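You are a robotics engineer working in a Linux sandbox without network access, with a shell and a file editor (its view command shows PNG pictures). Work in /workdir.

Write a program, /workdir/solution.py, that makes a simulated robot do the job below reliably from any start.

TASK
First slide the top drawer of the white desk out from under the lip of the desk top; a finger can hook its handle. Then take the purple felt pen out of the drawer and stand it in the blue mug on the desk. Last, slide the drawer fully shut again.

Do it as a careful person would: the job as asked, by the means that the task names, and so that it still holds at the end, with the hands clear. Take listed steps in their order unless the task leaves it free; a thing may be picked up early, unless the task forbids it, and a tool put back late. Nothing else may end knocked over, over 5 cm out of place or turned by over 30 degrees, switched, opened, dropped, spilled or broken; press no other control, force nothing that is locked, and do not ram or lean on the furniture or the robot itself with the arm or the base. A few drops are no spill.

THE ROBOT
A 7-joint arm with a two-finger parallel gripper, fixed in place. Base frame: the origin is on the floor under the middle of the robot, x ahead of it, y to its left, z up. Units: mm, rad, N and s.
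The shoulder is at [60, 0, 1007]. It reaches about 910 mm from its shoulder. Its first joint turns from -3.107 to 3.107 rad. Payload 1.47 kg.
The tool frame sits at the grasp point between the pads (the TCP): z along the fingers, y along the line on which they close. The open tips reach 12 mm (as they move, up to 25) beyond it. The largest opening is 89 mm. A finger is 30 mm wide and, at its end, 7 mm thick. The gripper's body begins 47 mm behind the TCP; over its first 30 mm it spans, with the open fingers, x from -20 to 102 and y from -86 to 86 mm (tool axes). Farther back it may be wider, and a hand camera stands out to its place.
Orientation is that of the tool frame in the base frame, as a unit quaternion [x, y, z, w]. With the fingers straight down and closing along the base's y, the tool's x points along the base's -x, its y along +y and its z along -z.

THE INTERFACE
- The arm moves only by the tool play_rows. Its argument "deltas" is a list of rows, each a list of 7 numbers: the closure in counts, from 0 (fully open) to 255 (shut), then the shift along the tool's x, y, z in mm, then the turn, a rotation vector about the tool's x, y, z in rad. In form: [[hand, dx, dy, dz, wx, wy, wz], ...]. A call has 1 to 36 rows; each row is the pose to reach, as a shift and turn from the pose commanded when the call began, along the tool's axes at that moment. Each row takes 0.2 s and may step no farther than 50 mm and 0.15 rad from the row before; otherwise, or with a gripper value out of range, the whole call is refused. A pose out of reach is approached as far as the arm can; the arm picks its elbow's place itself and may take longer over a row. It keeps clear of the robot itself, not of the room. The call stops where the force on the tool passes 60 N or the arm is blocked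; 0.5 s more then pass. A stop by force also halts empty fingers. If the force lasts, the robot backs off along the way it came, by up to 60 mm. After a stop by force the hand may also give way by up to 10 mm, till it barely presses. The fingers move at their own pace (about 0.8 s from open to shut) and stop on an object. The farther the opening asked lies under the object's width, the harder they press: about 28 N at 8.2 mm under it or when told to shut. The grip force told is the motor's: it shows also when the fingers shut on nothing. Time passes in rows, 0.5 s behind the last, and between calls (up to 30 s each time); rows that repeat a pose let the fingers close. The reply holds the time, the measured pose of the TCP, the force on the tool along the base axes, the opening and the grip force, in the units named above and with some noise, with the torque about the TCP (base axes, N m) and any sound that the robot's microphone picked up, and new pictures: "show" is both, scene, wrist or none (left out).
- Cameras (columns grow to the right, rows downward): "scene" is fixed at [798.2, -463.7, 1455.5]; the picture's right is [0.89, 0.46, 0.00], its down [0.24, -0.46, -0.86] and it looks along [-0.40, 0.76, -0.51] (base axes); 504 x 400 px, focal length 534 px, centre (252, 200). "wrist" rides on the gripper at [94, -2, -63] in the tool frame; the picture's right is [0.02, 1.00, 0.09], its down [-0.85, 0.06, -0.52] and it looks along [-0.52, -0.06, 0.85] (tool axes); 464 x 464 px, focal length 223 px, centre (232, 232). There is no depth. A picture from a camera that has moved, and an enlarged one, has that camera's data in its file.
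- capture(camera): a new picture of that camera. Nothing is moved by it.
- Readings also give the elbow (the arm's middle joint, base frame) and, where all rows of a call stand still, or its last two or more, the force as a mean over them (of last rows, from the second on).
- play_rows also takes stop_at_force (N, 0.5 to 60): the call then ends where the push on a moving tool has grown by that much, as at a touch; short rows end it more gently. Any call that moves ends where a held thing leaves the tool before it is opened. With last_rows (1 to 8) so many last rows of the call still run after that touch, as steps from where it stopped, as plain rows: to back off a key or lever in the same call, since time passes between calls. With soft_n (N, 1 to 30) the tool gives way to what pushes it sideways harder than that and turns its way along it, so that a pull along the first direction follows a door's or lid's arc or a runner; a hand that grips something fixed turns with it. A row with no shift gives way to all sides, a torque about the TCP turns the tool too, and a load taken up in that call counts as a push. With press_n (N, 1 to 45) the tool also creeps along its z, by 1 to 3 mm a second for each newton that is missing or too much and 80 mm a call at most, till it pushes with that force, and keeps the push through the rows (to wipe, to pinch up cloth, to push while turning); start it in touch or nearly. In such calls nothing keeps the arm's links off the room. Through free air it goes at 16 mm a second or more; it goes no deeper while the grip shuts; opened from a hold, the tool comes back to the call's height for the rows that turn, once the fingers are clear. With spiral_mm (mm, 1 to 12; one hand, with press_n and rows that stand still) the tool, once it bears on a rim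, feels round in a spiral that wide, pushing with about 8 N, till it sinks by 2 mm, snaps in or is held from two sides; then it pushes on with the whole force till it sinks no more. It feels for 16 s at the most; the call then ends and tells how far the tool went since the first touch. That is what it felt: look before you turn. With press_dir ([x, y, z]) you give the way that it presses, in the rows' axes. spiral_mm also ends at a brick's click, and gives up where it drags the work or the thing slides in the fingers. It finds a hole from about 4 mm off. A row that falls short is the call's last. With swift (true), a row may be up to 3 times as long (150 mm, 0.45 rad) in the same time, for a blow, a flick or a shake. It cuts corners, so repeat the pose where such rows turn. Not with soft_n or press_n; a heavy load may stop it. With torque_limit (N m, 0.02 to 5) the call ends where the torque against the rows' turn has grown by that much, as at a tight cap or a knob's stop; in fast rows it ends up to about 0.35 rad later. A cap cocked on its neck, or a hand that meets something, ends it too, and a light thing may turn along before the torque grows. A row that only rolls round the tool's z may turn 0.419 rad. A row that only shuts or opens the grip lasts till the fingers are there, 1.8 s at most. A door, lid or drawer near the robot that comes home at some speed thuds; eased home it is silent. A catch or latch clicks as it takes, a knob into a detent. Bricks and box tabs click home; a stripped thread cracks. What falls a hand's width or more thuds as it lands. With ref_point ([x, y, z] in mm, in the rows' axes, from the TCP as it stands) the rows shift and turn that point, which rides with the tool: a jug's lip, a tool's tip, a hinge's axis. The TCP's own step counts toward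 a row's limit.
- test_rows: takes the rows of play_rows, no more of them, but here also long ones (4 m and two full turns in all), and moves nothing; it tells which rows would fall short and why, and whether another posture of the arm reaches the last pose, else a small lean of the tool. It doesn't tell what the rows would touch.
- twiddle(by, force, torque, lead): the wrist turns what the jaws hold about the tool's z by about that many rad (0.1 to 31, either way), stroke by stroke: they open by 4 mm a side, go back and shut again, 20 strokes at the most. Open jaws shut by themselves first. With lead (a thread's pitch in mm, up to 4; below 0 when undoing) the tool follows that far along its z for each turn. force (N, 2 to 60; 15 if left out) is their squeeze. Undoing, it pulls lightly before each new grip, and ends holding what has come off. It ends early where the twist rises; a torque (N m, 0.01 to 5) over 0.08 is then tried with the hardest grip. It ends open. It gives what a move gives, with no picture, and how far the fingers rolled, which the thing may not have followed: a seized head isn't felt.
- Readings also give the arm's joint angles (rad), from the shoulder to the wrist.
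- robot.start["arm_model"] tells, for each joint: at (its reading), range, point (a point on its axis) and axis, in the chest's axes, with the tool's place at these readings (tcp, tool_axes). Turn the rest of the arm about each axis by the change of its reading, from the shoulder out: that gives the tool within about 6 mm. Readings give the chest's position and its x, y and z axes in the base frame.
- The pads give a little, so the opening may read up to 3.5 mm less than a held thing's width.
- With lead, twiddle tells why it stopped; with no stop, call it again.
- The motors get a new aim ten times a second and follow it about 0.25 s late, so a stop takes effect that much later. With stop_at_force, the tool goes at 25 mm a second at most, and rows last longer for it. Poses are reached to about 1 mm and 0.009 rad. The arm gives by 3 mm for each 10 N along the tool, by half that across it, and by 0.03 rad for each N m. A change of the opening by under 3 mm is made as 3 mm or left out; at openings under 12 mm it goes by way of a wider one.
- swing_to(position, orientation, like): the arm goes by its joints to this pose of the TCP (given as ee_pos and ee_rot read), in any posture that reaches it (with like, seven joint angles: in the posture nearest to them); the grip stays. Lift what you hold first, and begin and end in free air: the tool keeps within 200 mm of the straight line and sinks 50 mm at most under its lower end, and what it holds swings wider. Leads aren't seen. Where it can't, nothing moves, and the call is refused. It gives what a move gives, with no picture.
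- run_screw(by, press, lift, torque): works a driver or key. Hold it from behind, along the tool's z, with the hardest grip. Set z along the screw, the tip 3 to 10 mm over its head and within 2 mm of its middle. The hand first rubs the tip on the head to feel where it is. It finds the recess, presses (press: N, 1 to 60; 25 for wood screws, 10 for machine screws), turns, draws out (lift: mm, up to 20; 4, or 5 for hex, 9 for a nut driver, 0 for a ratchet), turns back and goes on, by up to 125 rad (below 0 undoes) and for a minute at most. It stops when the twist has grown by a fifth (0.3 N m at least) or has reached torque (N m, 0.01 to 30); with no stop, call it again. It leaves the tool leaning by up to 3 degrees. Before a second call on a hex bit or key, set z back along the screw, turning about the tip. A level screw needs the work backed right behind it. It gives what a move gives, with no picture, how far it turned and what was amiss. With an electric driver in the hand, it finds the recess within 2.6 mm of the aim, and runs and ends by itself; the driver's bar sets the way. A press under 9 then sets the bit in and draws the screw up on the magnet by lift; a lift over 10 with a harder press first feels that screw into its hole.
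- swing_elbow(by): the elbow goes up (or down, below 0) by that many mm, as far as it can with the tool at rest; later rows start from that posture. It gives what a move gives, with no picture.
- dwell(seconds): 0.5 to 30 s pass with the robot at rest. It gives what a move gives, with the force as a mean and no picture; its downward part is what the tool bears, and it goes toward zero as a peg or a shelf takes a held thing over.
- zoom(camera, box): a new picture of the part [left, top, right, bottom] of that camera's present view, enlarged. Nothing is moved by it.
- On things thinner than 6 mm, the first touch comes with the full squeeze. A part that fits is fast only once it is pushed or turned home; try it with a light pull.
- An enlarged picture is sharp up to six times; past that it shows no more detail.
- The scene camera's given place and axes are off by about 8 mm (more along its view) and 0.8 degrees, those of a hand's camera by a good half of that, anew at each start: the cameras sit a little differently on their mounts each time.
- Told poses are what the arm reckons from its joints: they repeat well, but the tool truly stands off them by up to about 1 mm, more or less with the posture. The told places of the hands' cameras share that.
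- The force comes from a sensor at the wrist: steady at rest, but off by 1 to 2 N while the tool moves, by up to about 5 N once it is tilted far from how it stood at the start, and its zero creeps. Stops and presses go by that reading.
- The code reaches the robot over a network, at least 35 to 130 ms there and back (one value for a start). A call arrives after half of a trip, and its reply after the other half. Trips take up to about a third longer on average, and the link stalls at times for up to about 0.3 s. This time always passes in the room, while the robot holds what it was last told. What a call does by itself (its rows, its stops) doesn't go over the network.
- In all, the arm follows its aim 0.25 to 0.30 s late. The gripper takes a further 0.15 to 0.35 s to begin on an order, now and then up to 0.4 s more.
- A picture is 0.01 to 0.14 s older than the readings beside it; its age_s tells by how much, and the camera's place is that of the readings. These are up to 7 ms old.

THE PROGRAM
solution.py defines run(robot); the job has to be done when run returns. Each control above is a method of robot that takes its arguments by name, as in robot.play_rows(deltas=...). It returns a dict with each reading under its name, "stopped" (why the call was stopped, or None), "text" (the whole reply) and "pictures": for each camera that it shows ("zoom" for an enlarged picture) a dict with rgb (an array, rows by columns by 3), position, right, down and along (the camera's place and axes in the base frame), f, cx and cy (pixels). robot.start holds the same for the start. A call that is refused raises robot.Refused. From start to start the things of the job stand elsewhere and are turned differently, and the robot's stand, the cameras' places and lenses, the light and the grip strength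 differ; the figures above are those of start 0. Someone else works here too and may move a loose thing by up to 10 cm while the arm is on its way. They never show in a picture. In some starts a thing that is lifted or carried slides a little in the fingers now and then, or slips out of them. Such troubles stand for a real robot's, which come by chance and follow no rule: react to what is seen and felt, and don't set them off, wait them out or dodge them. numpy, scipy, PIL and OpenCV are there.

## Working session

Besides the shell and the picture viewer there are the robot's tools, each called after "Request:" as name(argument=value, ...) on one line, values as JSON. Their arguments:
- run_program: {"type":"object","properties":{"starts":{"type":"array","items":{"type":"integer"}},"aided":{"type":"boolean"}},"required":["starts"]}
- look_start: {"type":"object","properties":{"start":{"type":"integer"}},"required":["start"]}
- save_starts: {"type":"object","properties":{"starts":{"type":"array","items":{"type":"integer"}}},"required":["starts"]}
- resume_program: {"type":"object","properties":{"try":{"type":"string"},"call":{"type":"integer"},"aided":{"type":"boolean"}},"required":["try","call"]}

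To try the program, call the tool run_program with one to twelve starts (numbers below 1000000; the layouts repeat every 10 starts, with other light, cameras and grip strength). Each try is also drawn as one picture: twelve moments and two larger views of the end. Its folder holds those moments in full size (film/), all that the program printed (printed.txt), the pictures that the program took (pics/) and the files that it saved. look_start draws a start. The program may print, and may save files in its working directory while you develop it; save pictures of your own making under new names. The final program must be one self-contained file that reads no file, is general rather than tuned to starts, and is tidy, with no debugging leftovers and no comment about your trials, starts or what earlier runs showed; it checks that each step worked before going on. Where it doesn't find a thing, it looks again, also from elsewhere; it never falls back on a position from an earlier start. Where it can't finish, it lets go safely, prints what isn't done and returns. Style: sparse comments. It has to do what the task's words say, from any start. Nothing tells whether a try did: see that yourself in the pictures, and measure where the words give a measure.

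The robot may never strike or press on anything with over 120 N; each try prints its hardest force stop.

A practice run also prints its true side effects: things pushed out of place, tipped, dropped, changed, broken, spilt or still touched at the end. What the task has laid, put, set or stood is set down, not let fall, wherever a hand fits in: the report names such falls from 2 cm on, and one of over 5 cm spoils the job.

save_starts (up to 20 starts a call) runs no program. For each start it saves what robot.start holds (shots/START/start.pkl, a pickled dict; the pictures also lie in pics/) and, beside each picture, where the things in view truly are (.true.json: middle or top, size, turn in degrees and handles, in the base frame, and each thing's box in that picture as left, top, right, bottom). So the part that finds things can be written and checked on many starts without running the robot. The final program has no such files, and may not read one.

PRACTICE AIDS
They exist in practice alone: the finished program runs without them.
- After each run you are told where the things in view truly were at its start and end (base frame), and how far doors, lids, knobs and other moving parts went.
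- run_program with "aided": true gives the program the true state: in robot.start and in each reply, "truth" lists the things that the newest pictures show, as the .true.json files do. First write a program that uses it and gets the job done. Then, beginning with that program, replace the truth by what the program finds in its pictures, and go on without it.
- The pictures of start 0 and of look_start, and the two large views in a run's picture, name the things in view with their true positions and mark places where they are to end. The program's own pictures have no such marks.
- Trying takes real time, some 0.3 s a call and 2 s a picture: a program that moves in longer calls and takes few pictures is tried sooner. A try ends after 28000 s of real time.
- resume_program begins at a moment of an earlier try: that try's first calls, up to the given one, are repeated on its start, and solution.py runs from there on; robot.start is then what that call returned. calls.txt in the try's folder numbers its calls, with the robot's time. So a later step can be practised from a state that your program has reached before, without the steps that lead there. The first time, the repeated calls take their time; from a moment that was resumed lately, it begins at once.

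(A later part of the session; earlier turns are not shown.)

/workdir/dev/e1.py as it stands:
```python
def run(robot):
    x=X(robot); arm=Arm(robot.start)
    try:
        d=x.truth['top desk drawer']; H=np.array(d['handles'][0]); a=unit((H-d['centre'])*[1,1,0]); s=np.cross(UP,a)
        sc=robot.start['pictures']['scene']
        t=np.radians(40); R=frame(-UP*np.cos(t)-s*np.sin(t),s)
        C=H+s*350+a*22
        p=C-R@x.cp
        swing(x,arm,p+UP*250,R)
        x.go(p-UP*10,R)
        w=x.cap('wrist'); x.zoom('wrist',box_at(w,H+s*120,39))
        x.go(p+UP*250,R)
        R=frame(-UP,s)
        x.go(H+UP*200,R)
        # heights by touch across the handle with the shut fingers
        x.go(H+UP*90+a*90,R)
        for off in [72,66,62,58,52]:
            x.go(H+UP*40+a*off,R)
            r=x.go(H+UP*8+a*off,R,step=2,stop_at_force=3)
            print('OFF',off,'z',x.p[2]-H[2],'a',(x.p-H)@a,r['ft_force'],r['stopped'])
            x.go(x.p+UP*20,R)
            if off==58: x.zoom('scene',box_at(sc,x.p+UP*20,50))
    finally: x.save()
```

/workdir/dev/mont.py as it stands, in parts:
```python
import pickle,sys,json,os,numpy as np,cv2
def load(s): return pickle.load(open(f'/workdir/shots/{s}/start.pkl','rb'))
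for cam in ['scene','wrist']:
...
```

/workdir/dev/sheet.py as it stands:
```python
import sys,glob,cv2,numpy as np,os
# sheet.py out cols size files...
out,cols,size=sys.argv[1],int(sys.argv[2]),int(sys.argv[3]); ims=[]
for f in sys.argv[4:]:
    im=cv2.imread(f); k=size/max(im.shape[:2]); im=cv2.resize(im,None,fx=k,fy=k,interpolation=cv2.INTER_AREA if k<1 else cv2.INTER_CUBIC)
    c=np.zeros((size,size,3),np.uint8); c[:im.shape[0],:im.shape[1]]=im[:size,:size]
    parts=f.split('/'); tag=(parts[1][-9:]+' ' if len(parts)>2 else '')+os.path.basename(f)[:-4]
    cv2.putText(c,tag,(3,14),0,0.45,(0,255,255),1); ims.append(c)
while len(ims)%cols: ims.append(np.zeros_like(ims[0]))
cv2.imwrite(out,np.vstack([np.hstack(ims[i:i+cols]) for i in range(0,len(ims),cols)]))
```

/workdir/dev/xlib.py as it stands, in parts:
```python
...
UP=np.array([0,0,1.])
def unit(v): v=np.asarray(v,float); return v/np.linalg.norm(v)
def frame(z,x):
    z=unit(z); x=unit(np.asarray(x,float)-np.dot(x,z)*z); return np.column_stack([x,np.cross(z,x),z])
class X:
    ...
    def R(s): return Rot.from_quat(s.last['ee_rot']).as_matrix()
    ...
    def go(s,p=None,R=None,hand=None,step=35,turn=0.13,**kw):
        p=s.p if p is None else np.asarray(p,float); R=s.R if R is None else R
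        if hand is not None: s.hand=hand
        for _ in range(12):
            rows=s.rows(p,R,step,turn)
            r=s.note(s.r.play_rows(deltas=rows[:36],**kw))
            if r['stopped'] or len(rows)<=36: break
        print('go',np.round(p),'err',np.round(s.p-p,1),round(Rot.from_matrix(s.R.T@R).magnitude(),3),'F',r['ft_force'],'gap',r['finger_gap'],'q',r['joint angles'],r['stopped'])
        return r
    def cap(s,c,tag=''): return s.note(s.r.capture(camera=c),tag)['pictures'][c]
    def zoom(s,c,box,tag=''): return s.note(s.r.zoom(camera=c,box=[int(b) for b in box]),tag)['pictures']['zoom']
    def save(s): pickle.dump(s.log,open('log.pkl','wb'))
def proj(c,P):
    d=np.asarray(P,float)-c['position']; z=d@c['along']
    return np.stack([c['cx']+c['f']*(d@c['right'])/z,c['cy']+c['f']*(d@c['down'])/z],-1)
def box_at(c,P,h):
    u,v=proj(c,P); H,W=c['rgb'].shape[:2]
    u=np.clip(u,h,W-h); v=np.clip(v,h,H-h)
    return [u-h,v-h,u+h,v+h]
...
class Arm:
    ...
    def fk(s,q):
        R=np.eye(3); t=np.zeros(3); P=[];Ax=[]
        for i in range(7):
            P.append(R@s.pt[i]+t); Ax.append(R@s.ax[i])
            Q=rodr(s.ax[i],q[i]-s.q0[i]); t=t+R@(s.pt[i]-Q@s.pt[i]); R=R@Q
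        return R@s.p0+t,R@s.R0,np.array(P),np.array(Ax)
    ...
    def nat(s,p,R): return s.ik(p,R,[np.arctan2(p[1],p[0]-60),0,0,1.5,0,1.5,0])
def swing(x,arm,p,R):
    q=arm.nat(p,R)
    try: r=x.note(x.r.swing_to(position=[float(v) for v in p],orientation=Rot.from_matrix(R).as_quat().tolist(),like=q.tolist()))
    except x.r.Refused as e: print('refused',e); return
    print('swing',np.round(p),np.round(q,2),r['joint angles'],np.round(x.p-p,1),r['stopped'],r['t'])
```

```bash
cd /workdir; sed -i 's/C=H+s\*350+a\*22/C=H+s*335+a*22/; s/p+UP\*250/p+UP*170/g; s/np.radians(40)/np.radians(30)/' dev/e1.py; cat dev/xlib.py dev/e1.py > solution.py; python3 - <<'E'
import sys; sys.path.insert(0,'/workdir/dev')
from xlib import *
st=pickle.load(open('/workdir/shots/3/start.pkl','rb')); arm=Arm(st)
H=np.array([251,418,701.]); a=unit([0.01,-1,0]); s=np.cross(UP,a)
t=np.radians(30); R=frame(-UP*np.cos(t)-s*np.sin(t),s)
p=H+s*335+a*22-R@[94,0,-63]
print(p,arm.nat(p,R),arm.nat(p+UP*170,R))
for i in range(20):
    st=pickle.load(open(f'/workdir/shots/{i}/start.pkl','rb')); w=st['pictures']['wrist']; R=Rot.from_quat(st['ee_rot']).as_matrix()
    print(i,np.round(R.T@(w['position']-st['ee_pos'])),np.round(R.T@w['along'],2),np.round(R.T@w['right'],2))
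print(arm.fk(np.zeros(7)))
E
```

```text
[473.3024972  398.221925   693.44039956] [6.47407713e-01 1.09907937e+00 1.68599260e-05 1.14495586e+00
 3.10432503e-01 1.34295191e+00 4.98146323e-01] [6.37728417e-01 8.39735889e-01 7.29210220e-06 1.11001653e+00
 2.98563766e-01 1.62636852e+00 5.78379008e-01]
0 [ 93.  -3. -63.] [-0.52 -0.06  0.85] [0.02 1.   0.09]
1 [ 91.   6. -60.] [-0.49  0.05  0.87] [-0.06  0.99 -0.09]
2 [ 92.  -3. -65.] [-0.55 -0.04  0.84] [0.05 1.   0.08]
3 [ 89.   6. -66.] [-0.53 -0.04  0.85] [0.03 1.   0.06]
4 [ 83.   3. -62.] [-0.55  0.03  0.84] [-0.01  1.   -0.04]
5 [ 88.   1. -60.] [-0.51 -0.02  0.86] [-0.08  1.   -0.02]
6 [ 91.  -1. -66.] [-0.49 -0.05  0.87] [-0.02  1.    0.05]
7 [ 87.  -3. -62.] [-0.48 -0.06  0.88] [0.04 1.   0.09]
8 [ 91.   4. -61.] [-0.48  0.02  0.87] [-0.07  1.   -0.06]
9 [ 91.   2. -66.] [-0.52  0.02  0.86] [0.06 1.   0.02]
10 [ 86.  -5. -64.] [-0.57  0.02  0.82] [-0.05  1.   -0.06]
11 [ 91.  -1. -61.] [-0.47  0.06  0.88] [-0.02  1.   -0.07]
12 [ 85.   0. -65.] [-0.5   0.06  0.86] [-0.    1.   -0.07]
13 [ 88.  -6. -65.] [-0.58 -0.06  0.81] [-0.01  1.    0.06]
14 [ 92.  -2. -63.] [-0.47 -0.03  0.88] [-0.07  1.   -0.  ]
15 [ 91.  -2. -64.] [-0.53 -0.06  0.85] [-0.07  1.    0.03]
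16 [ 89.   6. -61.] [-0.58  0.02  0.81] [-0.06  1.   -0.07]
17 [ 85.  -0. -59.] [-0.51  0.01  0.86] [-0.03  1.   -0.03]
18 [ 93.  -1. -64.] [-0.58 -0.05  0.82] [-0.11  0.99 -0.01]
19 [ 84.   3. -63.] [-0.57 -0.01  0.82] [-0.06  1.   -0.02]
(array([-4.09393656e+01,  9.63213845e-03,  1.88946310e+03]), array([[-1.00000053e+00,  1.52655142e-04, -3.57548993e-05],
       [-1.51356995e-04, -1.00000087e+00,  5.34612655e-05],
       [-3.54868188e-05,  5.36667502e-05,  1.00000134e+00]]), array([[ 6.00000000e+01,  1.20000000e-02,  1.00710000e+03],
       [ 6.00000000e+01,  1.20000000e-02,  1.00710000e+03],
       [ 6.00112477e+01, -1.62875473e-02,  1.30011339e+03],
       [ 1.12464027e+02,  6.13673306e-02,  1.30010998e+03],
       [ 3.49605364e+01,  4.71337255e-02,  1.64266998e+03],
       [ 3.49605364e+01,  4.71337255e-02,  1.64266998e+03],
       [-4.09842093e+01,  6.88601008e-03,  1.73966283e+03]]), array([[ 0.00000000e+00,  0.00000000e+00,  1.00000000e+00],
       [-1.48413856e-04,  9.99999989e-01,  0.00000000e+00],
       [-1.68570317e-06,  4.58163688e-05,  9.99999999e-01],
       [-2.30026163e-04,  9.99999973e-01, -3.66772399e-05],
       [ 3.29976440e-05,  5.31147022e-05,  9.99999998e-01],
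       [-1.94959540e-04,  9.99999981e-01, -7.81845659e-06],
       [-3.57548512e-05,  5.34611936e-05,  9.99999998e-01]]))
```

Request:
run_program(starts=[3], aided=true)

```text
start 3: the program ran to its end; ended at 26 s after 23 calls; force stops 0; side effects: none; picture: runs/005_start3/film.png
truly, at the start (base frame, mm): top desk drawer middle [249.0, 613.0, 581.0], slid to 70.4 (shut 0.0, open 374.0); felt pen middle [134.0, 523.0, 520.0], turned -25.0 degrees; mug middle [284.0, 663.0, 798.0], turned -117.0 degrees; packing tape roll middle [115.0, 598.0, 774.0], turned -69.0 degrees
truly, at the end (base frame, mm): top desk drawer middle [249.0, 578.0, 581.0], slid to 105.3 (shut 0.0, open 374.0); felt pen middle [135.0, 488.0, 520.0], turned -25.0 degrees; mug middle [284.0, 663.0, 798.0], turned -117.0 degrees; packing tape roll middle [115.0, 598.0, 774.0], turned -69.0 degrees; felt pen middle [284.0, 572.0, 520.0], turned -4.0 degrees; felt pen middle [131.0, 569.0, 520.0], turned 4.0 degrees; felt pen middle [285.0, 609.0, 520.0], turned -3.0 degrees; felt pen middle [131.0, 608.0, 520.0], turned 0.0 degrees; felt pen middle [141.0, 644.0, 520.0], turned -3.0 degrees; felt pen middle [138.0, 677.0, 520.0], turned 0.0 degrees
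truly, parts that move: top desk drawer slides from 0 (shut) to 374 (open) mm: 70.4 at the start, 70.4 to 107.8 on the way, 105.3 at the end
hanged by as much as was asked; the commanded pose now lies on the row's line, as far along as the tool got
go [252. 353. 756.] err [-0.3 -0.3 -0.3] 0.003 F [0.0, -0.2, 0.2] gap 88.8 q [0.986, 0.216, 0.084, 2.499, -0.045, 0.429, 1.096] None
go [252. 356. 741.] err [ 1.   0.2 -0.1] 0.004 F [-0.5, -0.4, -0.4] gap 88.8 q [0.99, 0.269, 0.079, 2.485, -0.058, 0.393, 1.107] None
go [252. 356. 709.] err [ 0.8 -0.1 26.7] 0.003 F [0.5, -0.4, 0.0] gap 88.8 q [0.991, 0.284, 0.077, 2.485, -0.061, 0.375, 1.11] stopped in row 5: the force on the tool changed by as much as was asked; the commanded pose now lies on the row's line, as far along as the tool got
OFF 62 z 34.700000000000045 a 62.11109220466208 [0.5, -0.4, 0.0] stopped in row 5: the force on the tool changed by as much as was asked; the commanded pose now lies on the row's line, as far along as the tool got
go [252. 356. 756.] err [-0.5 -0.6  0.1] 0.005 F [0.0, -0.3, -0.1] gap 88.8 q [0.981, 0.218, 0.087, 2.496, -0.044, 0.424, 1.094] None
go [252. 360. 741.] err [ 0.2  0.6 -0.4] 0.008 F [0.0, -0.2, 0.2] gap 88.8 q [0.983, 0.279, 0.089, 2.47, -0.045, 0.401, 1.098] None
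go [252. 360. 709.] err [ 0.1  0.8 26.7] 0.008 F [0.1, -0.7, 0.6] gap 88.8 q [0.984, 0.295, 0.087, 2.47, -0.049, 0.384, 1.101] stopped in row 5: the force on the tool changed by as much as was asked; the commanded pose now lies on the row's line, as far along as the tool got
OFF 58 z 34.700000000000045 a 57.204170799921314 [0.1, -0.7, 0.6] stopped in row 5: the force on the tool changed by as much as was asked; the commanded pose now lies on the row's line, as far along as the tool got
go [252. 361. 756.] err [ 0.  -0.2  0.3] 0.013 F [0.2, 0.0, -0.2] gap 88.8 q [0.993, 0.227, 0.086, 2.484, -0.054, 0.426, 1.122] None
go [252. 366. 741.] err [-0.7 -0.  -0.1] 0.01 F [-0.5, -0.6, -0.1] gap 88.8 q [0.997, 0.288, 0.086, 2.452, -0.063, 0.41, 1.122] None
go [252. 366. 709.] err [-0.2 -0.  26.5] 0.006 F [0.1, -0.8, 2.1] gap 88.8 q [0.997, 0.304, 0.084, 2.454, -0.066, 0.391, 1.124] stopped in row 5: the force on the tool changed by as much as was asked; the commanded pose now lies on the row's line, as far along as the tool got
OFF 52 z 34.5 a 52.00034193428135 [0.1, -0.8, 2.1] stopped in row 5: the force on the tool changed by as much as was asked; the commanded pose now lies on the row's line, as far along as the tool got
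go [251. 366. 756.] err [-0.4 -0.2 -0.4] 0.004 F [-0.1, -0.2, -0.2] gap 88.8 q [0.988, 0.241, 0.094, 2.463, -0.049, 0.436, 1.112] None
```

```bash
cd /workdir; cut -c1-190 runs/005_start3/printed.txt | head -14; python3 dev/sheet.py dev/v.png 3 600 $(ls runs/005_start3/pics/*.png | tail -n +3 )
```

```text
swing [476. 404. 858.] [0.64 0.88 0.   1.06 0.3  1.64 0.59] [0.642, 0.871, -0.003, 1.066, 0.304, 1.635, 0.583] [ 0.  -0.4  1. ] None 3.1
go [476. 404. 678.] err [3.8 3.6 4.6] 0.019 F [1.5, -0.1, 3.3] gap 89.5 q [0.642, 1.157, 0.016, 1.068, 0.305, 1.344, 0.501] None
go [476. 404. 858.] err [-3.1 -0.2 -6.3] 0.018 F [0.5, -0.9, -0.3] gap 88.8 q [0.637, 0.887, 0.021, 1.061, 0.281, 1.637, 0.604] None
go [251. 418. 901.] err [ 0.6 -0.5  0.8] 0.007 F [0.1, -0.7, 0.1] gap 88.8 q [1.033, 0.045, 0.11, 2.185, -0.014, 0.911, 1.141] None
go [252. 328. 791.] err [-0.2  0.8 -0.1] 0.009 F [0.3, 0.0, 0.2] gap 88.8 q [0.963, 0.054, 0.077, 2.566, 0.002, 0.529, 1.026] None
go [252. 346. 741.] err [-0.2  0.4 -0.3] 0.003 F [0.6, -0.3, -0.4] gap 88.8 q [0.986, 0.248, 0.072, 2.522, -0.047, 0.37, 1.087] None
go [252. 346. 709.] err [ 0.5  0.5 25.3] 0.005 F [0.2, -0.4, 0.0] gap 88.8 q [0.986, 0.269, 0.07, 2.52, -0.051, 0.347, 1.089] stopped in row 6: the force on the tool changed by as much as wa
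OFF 72 z 33.299999999999955 a 71.50854665792556 [0.2, -0.4, 0.0] stopped in row 6: the force on the tool changed by as much as was asked; the commanded pose now lies on the row's line, as fa
go [252. 346. 754.] err [-1.  -1.1 -0.4] 0.005 F [-0.2, -0.4, -0.1] gap 88.8 q [0.979, 0.202, 0.08, 2.529, -0.038, 0.407, 1.08] None
go [252. 352. 741.] err [0.1 0.7 0.5] 0.009 F [0.1, 0.2, -0.7] gap 88.8 q [0.993, 0.26, 0.073, 2.496, -0.054, 0.391, 1.112] None
go [252. 352. 709.] err [-0.1  1.3 26.7] 0.007 F [0.1, 0.1, 0.1] gap 88.8 q [0.993, 0.279, 0.072, 2.496, -0.058, 0.37, 1.114] stopped in row 6: the force on the tool changed by as much as wa
OFF 66 z 34.700000000000045 a 64.70275076663923 [0.1, 0.1, 0.1] stopped in row 6: the force on the tool changed by as much as was asked; the commanded pose now lies on the row's line, as far
go [252. 353. 756.] err [-0.3 -0.3 -0.3] 0.003 F [0.0, -0.2, 0.2] gap 88.8 q [0.986, 0.216, 0.084, 2.499, -0.045, 0.429, 1.096] None
go [252. 356. 741.] err [ 1.   0.2 -0.1] 0.004 F [-0.5, -0.4, -0.4] gap 88.8 q [0.99, 0.269, 0.079, 2.485, -0.058, 0.393, 1.107] None
```

View /workdir/dev/v.png

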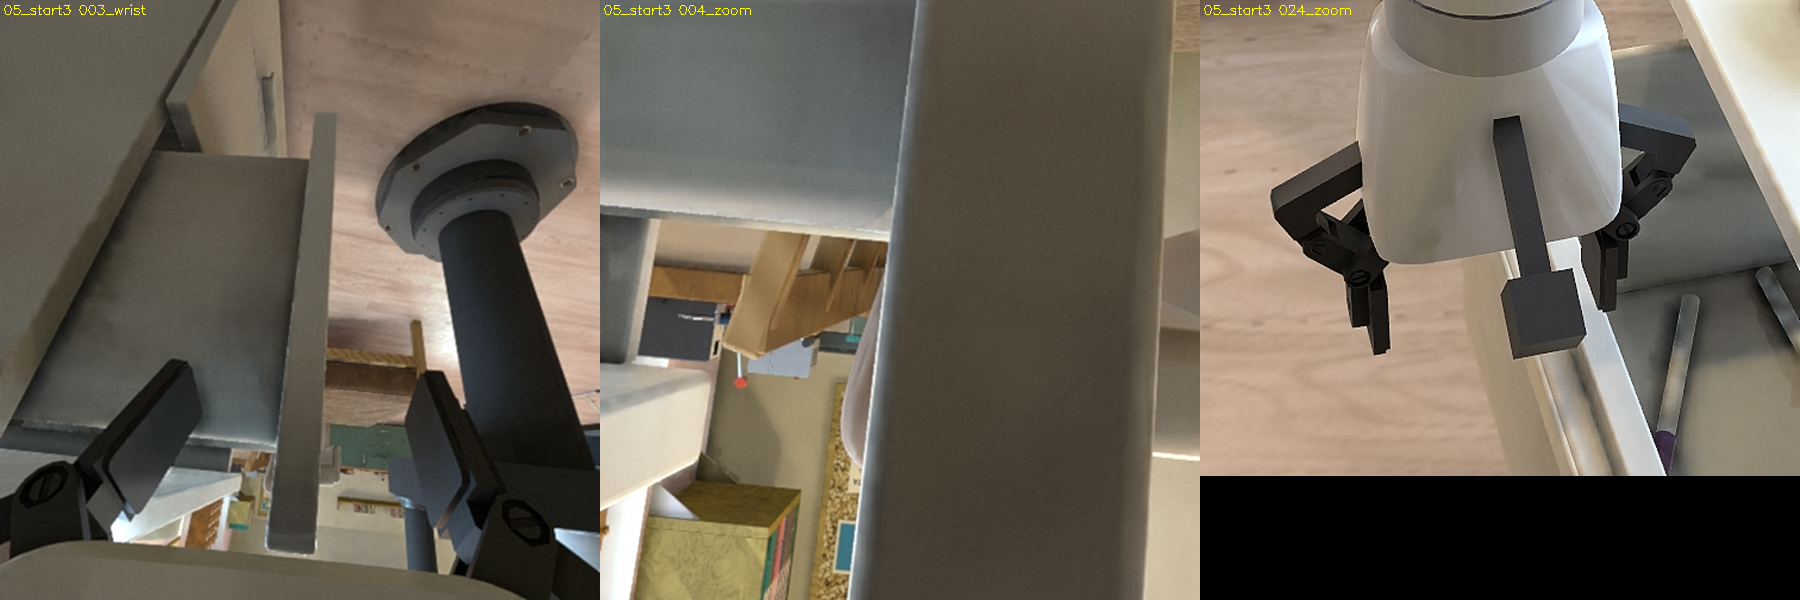

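View /workdir/runs/005_start3/film.png

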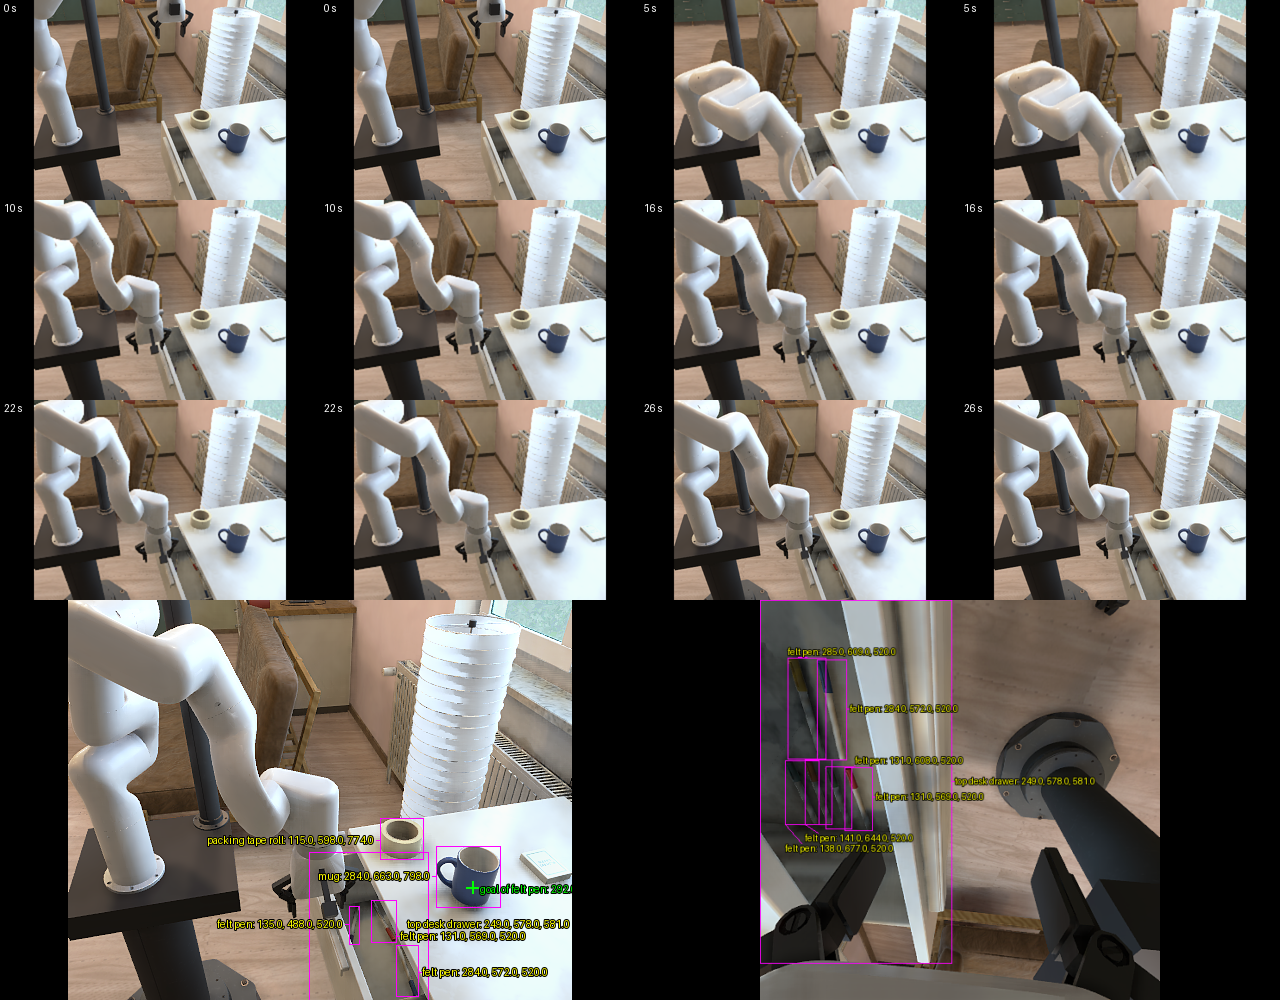

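```bash
cd /workdir; sed -i 's/C=H+s\*335+a\*22/C=H+s*375+a*8/' dev/e1.py; sed -i "s/'q',r\['joint angles'\],r\['stopped'\])/'q',np.round(r['joint angles'],1).tolist(),(r['stopped'] or '')[:60])/" dev/xlib.py; sed -i "s/r\['ft_force'\],r\['stopped'\])/r['ft_force'])/; s/\[72,66,62,58,52\]/[68,64,60,56,52,48,44]/; s/H+UP\*8+a\*off/H+UP*0+a*off/" dev/e1.py; cat dev/xlib.py dev/e1.py > solution.py
```

```text
(no output)
```

Request:
run_program(starts=[3], aided=true)

```text
start 3: the program crashed; ended at 0 s after 0 calls; force stops 0; side effects: none; picture: runs/006_start3/film.png
truly, at the start (base frame, mm): top desk drawer middle [249.0, 613.0, 581.0], slid to 70.4 (shut 0.0, open 374.0); felt pen middle [134.0, 523.0, 520.0], turned -25.0 degrees; mug middle [284.0, 663.0, 798.0], turned -117.0 degrees; packing tape roll middle [115.0, 598.0, 774.0], turned -69.0 degrees
truly, at the end (base frame, mm): top desk drawer middle [249.0, 613.0, 581.0], slid to 70.4 (shut 0.0, open 374.0); felt pen middle [134.0, 523.0, 520.0], turned -25.0 degrees; mug middle [284.0, 663.0, 798.0], turned -117.0 degrees; packing tape roll middle [115.0, 598.0, 774.0], turned -69.0 degrees
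truly, parts that move: top desk drawer slides from 0 (shut) to 374 (open) mm: 70.4 at the start, 70.4 to 70.4 on the way, 70.4 at the end
Traceback (most recent call last):
  File "solution.py", line 82, in run
    swing(x,arm,p+UP*170,R)
    ~~~~~^^^^^^^^^^^^^^^^^^
  File "solution.py", line 71, in swing
    try: r=x.note(x.r.swing_to(position=[float(v) for v in p],orientation=Rot.from_matrix(R).as_quat().tolist(),like=q.tolist()))
                                                                                                                     ^^^^^^^^
AttributeError: 'NoneType' object has no attribute 'tolist'
```

```bash
cd /workdir; grep OFF runs/006_start3/printed.txt; python3 dev/sheet.py dev/v.png 2 600 $(ls runs/006_start3/pics/*.png | tail -n +3 )
```

```text
Traceback (most recent call last):
  File "/workdir/dev/sheet.py", line 10, in <module>
    cv2.imwrite(out,np.vstack([np.hstack(ims[i:i+cols]) for i in range(0,len(ims),cols)]))
                    ~~~~~~~~~^^^^^^^^^^^^^^^^^^^^^^^^^^^^^^^^^^^^^^^^^^^^^^^^^^^^^^^^^^^^
ValueError: need at least one array to concatenate
```

View /workdir/dev/v.png

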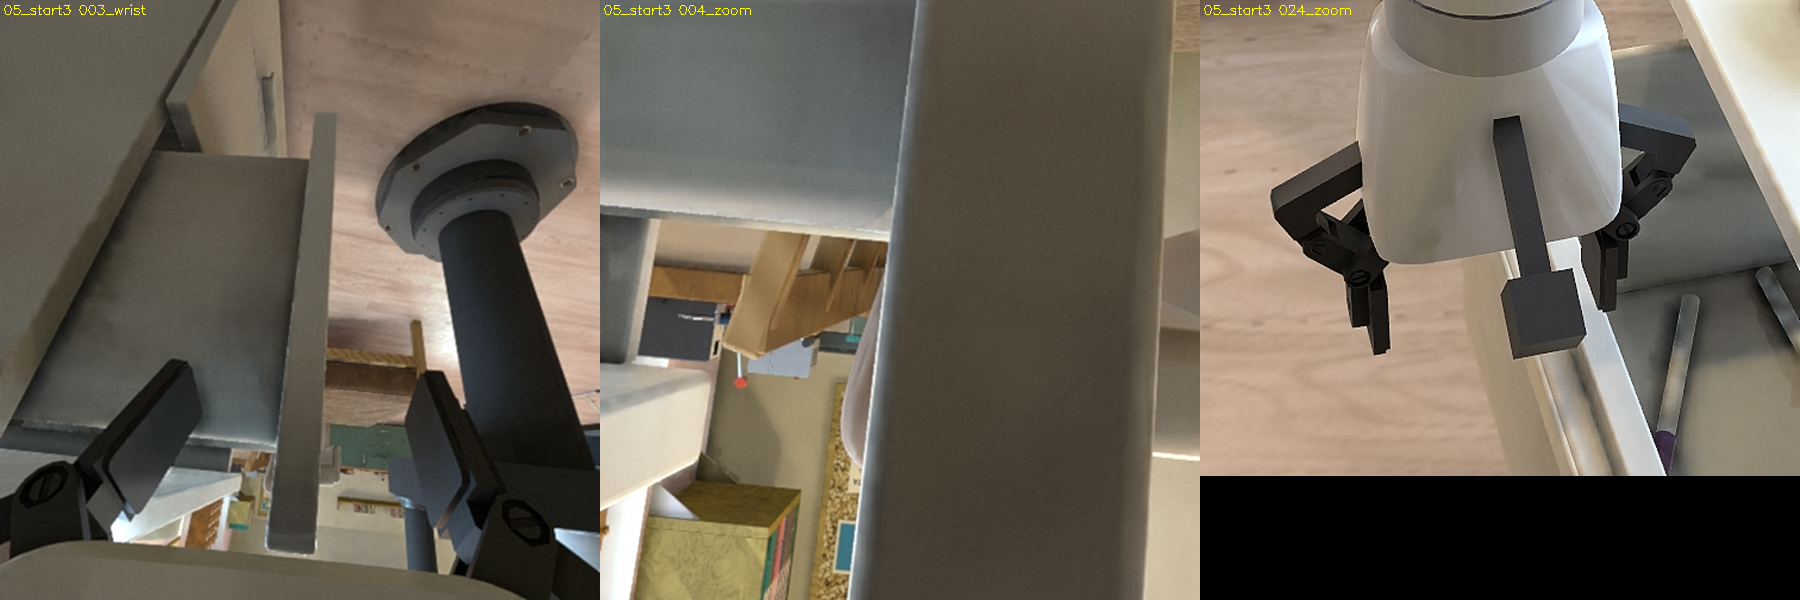

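```bash
cd /workdir; python3 - <<'E'
s=open('/workdir/dev/e1.py').read()
s=s.replace("C=H+s*375+a*8","C=H+s*365+a*8").replace("swing(x,arm,p+UP*170,R)","x.go(hand=255); swing(x,arm,p+UP*170+s*20,frame(-UP,s)); x.go(p+UP*70+s*10,R)").replace("x.go(p+UP*170,R)","x.go(p+UP*70+s*10,R); x.go(p+UP*170+s*20,frame(-UP,s),hand=0)")
open('/workdir/dev/e1.py','w').write(s)
E
cat dev/xlib.py dev/e1.py > solution.py
```

```text
(no output)
```

Request:
run_program(starts=[3], aided=true)

```text
start 3: the program ran to its end; ended at 53 s after 31 calls; force stops 0; side effects: the hand isn't clear of desk drawer3; picture: runs/007_start3/film.png
truly, at the start (base frame, mm): top desk drawer middle [249.0, 613.0, 581.0], slid to 70.4 (shut 0.0, open 374.0); felt pen middle [134.0, 523.0, 520.0], turned -25.0 degrees; mug middle [284.0, 663.0, 798.0], turned -117.0 degrees; packing tape roll middle [115.0, 598.0, 774.0], turned -69.0 degrees
truly, at the end (base frame, mm): top desk drawer middle [249.0, 621.0, 581.0], slid to 62.3 (shut 0.0, open 374.0); felt pen middle [134.0, 531.0, 520.0], turned -25.0 degrees; mug middle [284.0, 663.0, 798.0], turned -117.0 degrees; packing tape roll middle [115.0, 598.0, 774.0], turned -69.0 degrees; felt pen middle [140.0, 687.0, 520.0], turned -3.0 degrees; felt pen middle [137.0, 720.0, 520.0], turned 0.0 degrees
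truly, parts that move: top desk drawer slides from 0 (shut) to 374 (open) mm: 70.4 at the start, 62.3 to 70.4 on the way, 62.3 at the end
92603560438 [0.1, -0.5, -0.1]
go [252. 354. 721.] err [-0.9 -0.3 -0.1] 0.007 F [-0.4, -0.1, -0.9] gap 88.8 q [1.0, 0.3, 0.1, 2.5, -0.1, 0.3, 1.2] 
go [252. 358. 741.] err [-0.2 -0.3 -0.6] 0.007 F [-0.2, -0.5, -0.4] gap 88.8 q [1.0, 0.3, 0.1, 2.5, -0.1, 0.4, 1.1] 
go [252. 358. 701.] err [ 0.6  0.8 12.3] 0.005 F [-0.1, 0.0, 0.5] gap 88.8 q [1.0, 0.4, 0.1, 2.5, -0.1, 0.3, 1.1] stopped in row 16: the force on the tool changed by as much 
OFF 60 z 12.299999999999955 a 59.209193549689964 [-0.1, 0.0, 0.5]
go [252. 359. 733.] err [-0.5 -0.3  0.4] 0.004 F [0.2, -0.4, -0.1] gap 88.8 q [0.9, 0.3, 0.1, 2.5, -0.1, 0.4, 1.1] 
go [252. 362. 741.] err [ 0.  -0.5 -0.4] 0.01 F [-0.2, -0.4, 0.0] gap 88.8 q [1.0, 0.3, 0.1, 2.5, -0.1, 0.4, 1.2] 
go [252. 362. 701.] err [ 0.2  0.4 15. ] 0.004 F [-0.1, -0.7, 0.2] gap 88.8 q [1.0, 0.4, 0.1, 2.5, -0.1, 0.3, 1.2] stopped in row 15: the force on the tool changed by as much 
OFF 56 z 15.0 a 55.605280535527825 [-0.1, -0.7, 0.2]
go [252. 362. 736.] err [-0.3  0.1 -0.4] 0.004 F [0.5, -0.6, -0.2] gap 88.8 q [0.9, 0.3, 0.1, 2.5, -0.1, 0.4, 1.1] 
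go [252. 366. 741.] err [-0.   0.1  0.1] 0.004 F [-0.1, -0.5, -0.1] gap 88.8 q [0.9, 0.3, 0.1, 2.5, -0.1, 0.4, 1.1] 
go [252. 366. 701.] err [ 0.4  0.4 14.8] 0.006 F [0.0, -0.3, 0.7] gap 88.8 q [1.0, 0.4, 0.1, 2.4, -0.1, 0.3, 1.2] stopped in row 15: the force on the tool changed by as much 
OFF 52 z 14.799999999999955 a 51.60651649391761 [0.0, -0.3, 0.7]
go [252. 366. 736.] err [-0.4 -0.9  0. ] 0.004 F [0.3, -0.1, -0.2] gap 88.8 q [0.9, 0.3, 0.1, 2.5, -0.1, 0.4, 1.1] 
go [251. 370. 741.] err [ 0.6  0.4 -0.4] 0.004 F [0.0, 0.1, -0.1] gap 88.8 q [1.0, 0.3, 0.1, 2.4, -0.1, 0.4, 1.1] 
go [251. 370. 701.] err [ 0.2  0.6 14.8] 0.004 F [-0.1, -0.5, 0.3] gap 88.8 q [1.0, 0.4, 0.1, 2.4, -0.1, 0.3, 1.2] stopped in row 15: the force on the tool changed by as much 
OFF 48 z 14.799999999999955 a 47.404686209619776 [-0.1, -0.5, 0.3]
go [252. 371. 736.] err [-0.4 -0.3 -0.2] 0.004 F [0.0, -0.2, 0.0] gap 88.8 q [1.0, 0.3, 0.1, 2.4, -0.1, 0.4, 1.2] 
go [251. 374. 741.] err [ 0.5 -0.2  0.5] 0.004 F [-0.1, 0.2, -0.2] gap 88.8 q [1.0, 0.3, 0.1, 2.4, -0.1, 0.4, 1.1] 
go [251. 374. 701.] err [ 0.2  0.1 21.2] 0.004 F [0.0, -0.1, 0.4] gap 88.8 q [1.0, 0.4, 0.1, 2.4, -0.1, 0.4, 1.2] stopped in row 12: the force on the tool changed by as much 
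OFF 44 z 21.200000000000045 a 43.904870284512086 [0.0, -0.1, 0.4]
go [252. 374. 742.] err [-0.2 -0.4  0.6] 0.005 F [0.0, -0.2, -0.3] gap 88.8 q [1.0, 0.3, 0.1, 2.4, -0.1, 0.4, 1.2]
```

```bash
cd /workdir; grep OFF runs/007_start3/printed.txt; python3 dev/sheet.py dev/v.png 2 640 $(ls runs/007_start3/pics/*.png | tail -n +3 )
```

```text
OFF 68 z 0.2999999999999545 a 68.20256669174691 [0.0, -0.2, 0.0]
OFF 64 z -0.20000000000004547 a 63.80792603560438 [0.1, -0.5, -0.1]
OFF 60 z 12.299999999999955 a 59.209193549689964 [-0.1, 0.0, 0.5]
OFF 56 z 15.0 a 55.605280535527825 [-0.1, -0.7, 0.2]
OFF 52 z 14.799999999999955 a 51.60651649391761 [0.0, -0.3, 0.7]
OFF 48 z 14.799999999999955 a 47.404686209619776 [-0.1, -0.5, 0.3]
OFF 44 z 21.200000000000045 a 43.904870284512086 [0.0, -0.1, 0.4]
```

View /workdir/dev/v.png

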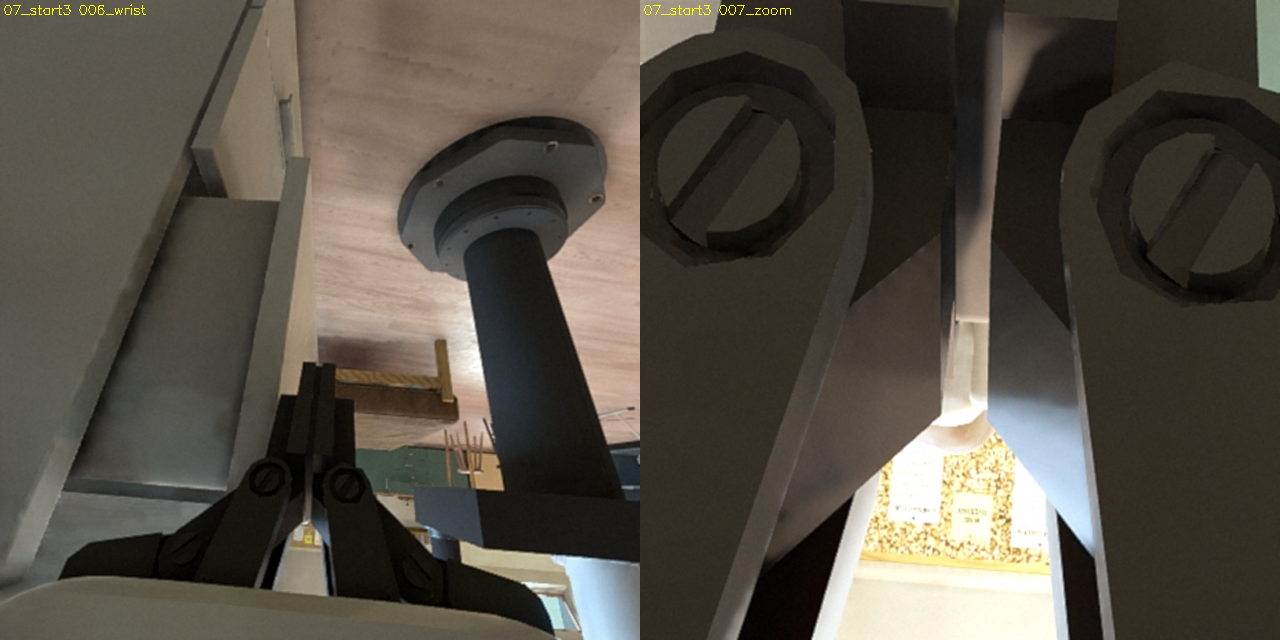

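```bash
cd /workdir; cat > dev/e1.py <<'E'
def run(robot):
    x=X(robot); arm=Arm(robot.start)
    try:
        d=x.truth['top desk drawer']; H=np.array(d['handles'][0]); a=unit((H-d['centre'])*[1,1,0]); s=np.cross(UP,a)
        t=np.radians(30); R=frame(-UP*np.cos(t)-s*np.sin(t),s)
        C=H+s*370+a*10
        p=C-R@x.cp
        x.go(hand=255); swing(x,arm,p+UP*170+s*20,frame(-UP,s)); x.go(p+UP*70+s*10,R)
        x.go(p-UP*10,R); x.go(hand=0)
        w=x.cap('wrist'); x.zoom('wrist',box_at(w,H+s*120+a*10-UP*10,39))
        t=np.radians(55); R=frame(-UP*np.cos(t)-s*np.sin(t),s); p=C-R@x.cp
        x.go(p-UP*10,R)
        w=x.cap('wrist'); x.zoom('wrist',box_at(w,H+s*120+a*10-UP*10,39))
        x.go(p-UP*70,R)
        w=x.cap('wrist'); x.zoom('wrist',box_at(w,H+s*120+a*10-UP*10,39))
    finally: x.save()
E
cat dev/xlib.py dev/e1.py > solution.py
```

```text
(no output)
```

Request:
run_program(starts=[3], aided=true)

```text
start 3: the program ran to its end; ended at 12 s after 13 calls; force stops 0; side effects: none; picture: runs/008_start3/film.png
truly, at the start (base frame, mm): top desk drawer middle [249.0, 613.0, 581.0], slid to 70.4 (shut 0.0, open 374.0); felt pen middle [134.0, 523.0, 520.0], turned -25.0 degrees; mug middle [284.0, 663.0, 798.0], turned -117.0 degrees; packing tape roll middle [115.0, 598.0, 774.0], turned -69.0 degrees
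truly, at the end (base frame, mm): top desk drawer middle [249.0, 613.0, 581.0], slid to 70.4 (shut 0.0, open 374.0); felt pen middle [134.0, 523.0, 520.0], turned -25.0 degrees; mug middle [284.0, 663.0, 798.0], turned -117.0 degrees; packing tape roll middle [115.0, 598.0, 774.0], turned -69.0 degrees
truly, parts that move: top desk drawer slides from 0 (shut) to 374 (open) mm: 70.4 at the start, 70.4 to 70.4 on the way, 70.4 at the end
go [  40.  461. 1158.] err [ 0.4 -0.1 -0.2] 0.002 F [0.1, 0.0, -0.2] gap 0.0 q [1.6, -0.0, 0.0, 1.5, -0.0, 1.6, -1.5] 
swing [531. 417. 858.] [ 0.72  0.64 -0.    1.45 -0.    1.05  0.71] [0.721, 0.644, 0.003, 1.454, -0.002, 1.044, 0.712] [ 0.3 -0.4  0.1] None 5.0
go [521. 417. 758.] err [-1.4 -0.4 -0.7] 0.002 F [0.7, -0.9, 0.0] gap 0.0 q [0.6, 1.4, 0.1, 0.5, 0.2, 1.7, 0.6] 
go [511. 417. 678.] err [1.8 0.3 1.7] 0.004 F [0.9, -0.9, 0.4] gap 0.0 q [0.6, 1.5, 0.2, 0.5, 0.1, 1.6, 0.6] 
go [513. 417. 680.] err [-0.1 -0.6 -1.6] 0.009 F [-0.4, -3.6, 0.2] gap 88.3 q [0.6, 1.5, 0.2, 0.5, 0.1, 1.6, 0.6] 
go [516. 417. 726.] err [ -2.4  -0.2 -46.8] 0.434 F [1.9, -3.1, -0.8] gap 88.3 q [0.6, 1.6, 0.2, 0.3, 0.1, 1.7, 0.6] 
go [516. 417. 666.] err [-5.5 -1.  13.8] 0.423 F [0.7, -0.9, -0.2] gap 88.8 q [0.6, 1.6, 0.2, 0.4, 0.1, 1.7, 0.6]
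```

```bash
cd /workdir; python3 dev/sheet.py dev/v.png 3 600 $(ls runs/008_start3/pics/*zoom.png )
```

```text
(no output)
```

View /workdir/dev/v.png

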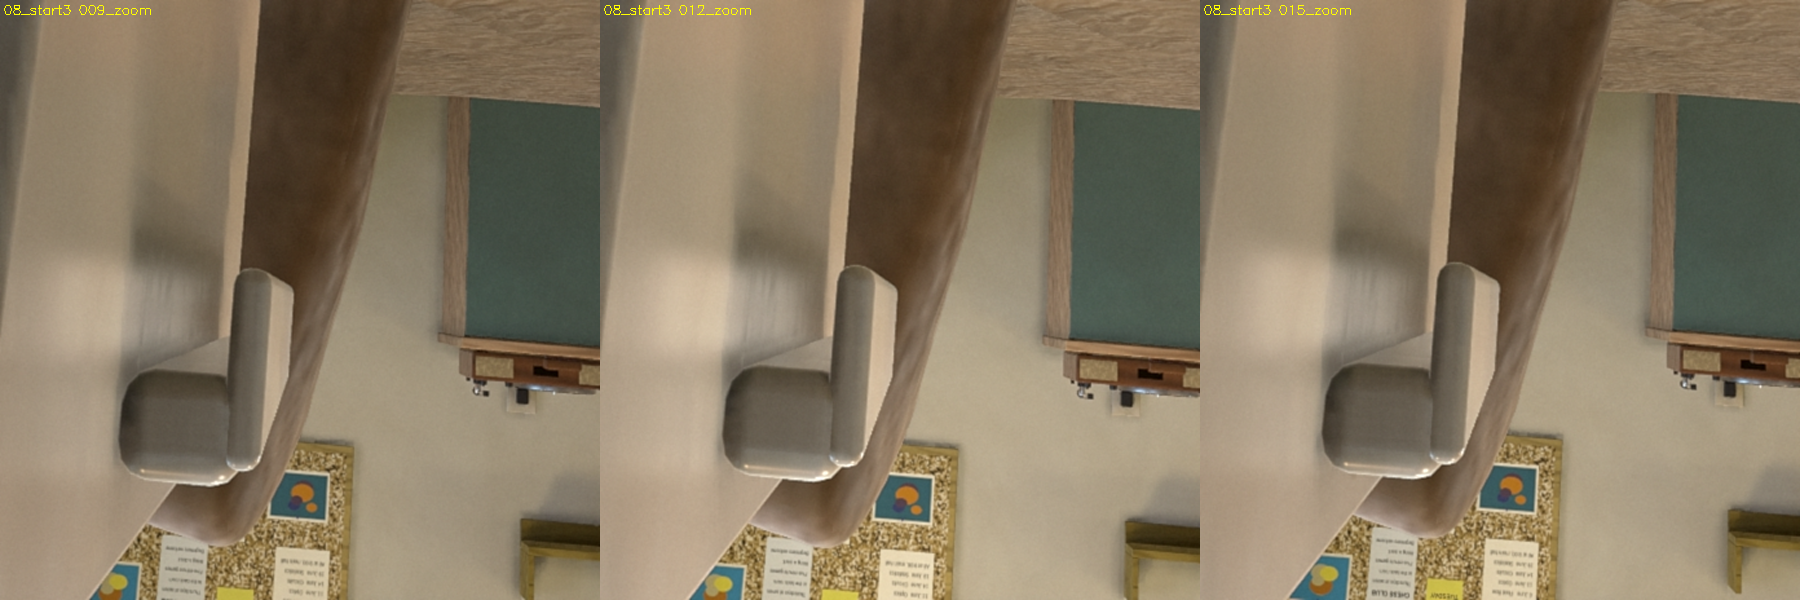

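```bash
cd /workdir; cat > dev/util.py <<'E'
import sys; sys.path.insert(0,'/workdir/dev')
from xlib import *
import json,glob
def pic(f):
    c=json.load(open(f[:-4]+'.json')); c={k:(np.array(v) if isinstance(v,list) else v) for k,v in c.items()}; c['rgb']=cv2.imread(f)[:,:,::-1].copy(); return c
def ray(c,u,v): return c['along']+c['right']*(u-c['cx'])/c['f']+c['down']*(v-c['cy'])/c['f']
def hit(c,u,v,P,n):
    d=ray(c,u,v); return c['position']+d*((P-c['position'])@n)/(d@n)
def ortho(c,O,e1,e2,r1,r2,k):
    U,V=np.meshgrid(np.arange(r1[0],r1[1],1/k),np.arange(r2[0],r2[1],1/k))
    P=O+U[...,None]*e1+V[...,None]*e2
    uv=(proj(c,P)-0.5).astype(np.float32); uv[(P-c['position'])@c['along']<1]=-9
    return cv2.remap(c['rgb'],uv[...,0],uv[...,1],cv2.INTER_CUBIC)
def truth(s):
    out={}
    for k in (s%10,s%10+10):
      for f in glob.glob(f'/workdir/shots/{k}/pics/*.true.json'):
        for t in json.load(open(f))['things']: out.setdefault(t['name'],t)
    d=out['top desk drawer']; H=np.array(d['handles'][0]); a=unit(unit((H-d['centre'])*[1,1,0])*2+unit(d['axis']))
    return dict(H=H,a=a,s=np.cross(UP,a),now=d['now'],H0=H-a*d['now'],mug=out['mug'],top=out['mug']['foot_top_z'][0])
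def start(s): return pickle.load(open(f'/workdir/shots/{s}/start.pkl','rb'))
def grid(im,r1,r2,k,st=50):
    im=np.ascontiguousarray(im)
    for u in range(int(np.ceil(r1[0]/st))*st,r1[1],st):
        X=int((u-r1[0])*k); cv2.line(im,(X,0),(X,8),(255,255,0)); cv2.putText(im,str(u),(X-10,20),0,0.35,(255,255,0))
        for v in range(int(np.ceil(r2[0]/st))*st,r2[1],st): cv2.circle(im,(X,int((v-r2[0])*k)),1,(255,0,0),-1)
    for v in range(int(np.ceil(r2[0]/st))*st,r2[1],st):
        Y=int((v-r2[0])*k); cv2.line(im,(0,Y),(8,Y),(255,255,0)); cv2.putText(im,str(v),(10,Y+4),0,0.35,(255,255,0))
    return im
def show(im,f='/workdir/dev/v.png'): cv2.imwrite(f,im[:,:,::-1] if im.ndim==3 else im)
def tile(ims,cols):
    h=max(i.shape[0] for i in ims); w=max(i.shape[1] for i in ims); o=[]
    for i in ims:
        if i.ndim==2: i=np.dstack([i]*3)
        c=np.zeros((h,w,3),np.uint8); c[:i.shape[0],:i.shape[1]]=i; o.append(c)
    while len(o)%cols: o.append(np.zeros_like(o[0]))
    return np.vstack([np.hstack(o[i:i+cols]) for i in range(0,len(o),cols)])
E
python3 - <<'E'
import sys; sys.path.insert(0,'/workdir/dev')
from util import *
T=truth(3); c=pic('/workdir/runs/008_start3/pics/009_zoom.png'); k=464/600
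for n,(u,v) in dict(bar_face=(120,420),bar_top=(180,484),bar_bot=(180,369),lip_in_bot=(236,280),lip_out_bot=(271,282),lip_bot=(252,268),lip_top=(244,471),lip_out_top=(262,455),lip_in=(229,380)).items():
    P=hit(c,u*k,v*k,T['H']+T['s']*113,T['s'])-T['H']; print(n,round(P@T['a'],1),round(P[2],1))
T=truth(7); ims=[]
for f in ['003_start7/pics/003_wrist','003_start7/pics/009_wrist','002_start7/pics/001_zoom']:
    c=pic(f'/workdir/runs/{f}.png'); ims.append(grid(ortho(c,T['H'],T['s'],-UP,(-260,300),(-80,480),1.1),(-260,300),(-80,480),1.1))
for s in (4,5,8):
    T=truth(s); c=start(s)['pictures']['wrist']; ims.append(grid(ortho(c,T['H0']+UP*50,T['s'],T['a'],(-400,720),(-720,400),.55),(-400,720),(-720,400),.55,100))
show(tile(ims,3))
for s in range(10):
    T=truth(s); H=T['H0']; m=np.array(T['mug']['centre'])-H
    print(s,'robot in desk frame s,a',round(-H@T['s']),round(-H@T['a']),'yaw',round(np.degrees(np.arctan2(-T['a'][1],-T['a'][0]))),'top-H',T['top']-H[2],'mug',round(m@T['s']),round(m@T['a']))
E
```

```text
bar_face -12.5 4.3
bar_top -4.1 10.6
bar_bot -5.4 -2.0
lip_in_bot 1.0 -12.7
lip_out_bot 5.6 -12.8
lip_bot 3.0 -14.3
lip_top 3.8 8.6
lip_out_top 6.0 6.8
lip_in 1.1 -1.2
0 robot in desk frame s,a -80 632 yaw 47 top-H 50.0 mug 204 -124
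1 robot in desk frame s,a -154 636 yaw 51 top-H 50.0 mug 104 -114
2 robot in desk frame s,a -265 496 yaw 41 top-H 50.0 mug 83 -85
3 robot in desk frame s,a -255 486 yaw 91 top-H 50.0 mug 35 -174
4 robot in desk frame s,a -21 545 yaw 7 top-H 50.0 mug 211 -276
5 robot in desk frame s,a -486 117 yaw 85 top-H 49.0 mug 258 -348
6 robot in desk frame s,a -219 461 yaw -1 top-H 50.0 mug 197 -349
7 robot in desk frame s,a -509 235 yaw 95 top-H 50.0 mug 204 -271
8 robot in desk frame s,a -448 114 yaw 44 top-H 50.0 mug 240 -361
9 robot in desk frame s,a -235 515 yaw -3 top-H 50.0 mug 136 -92
```

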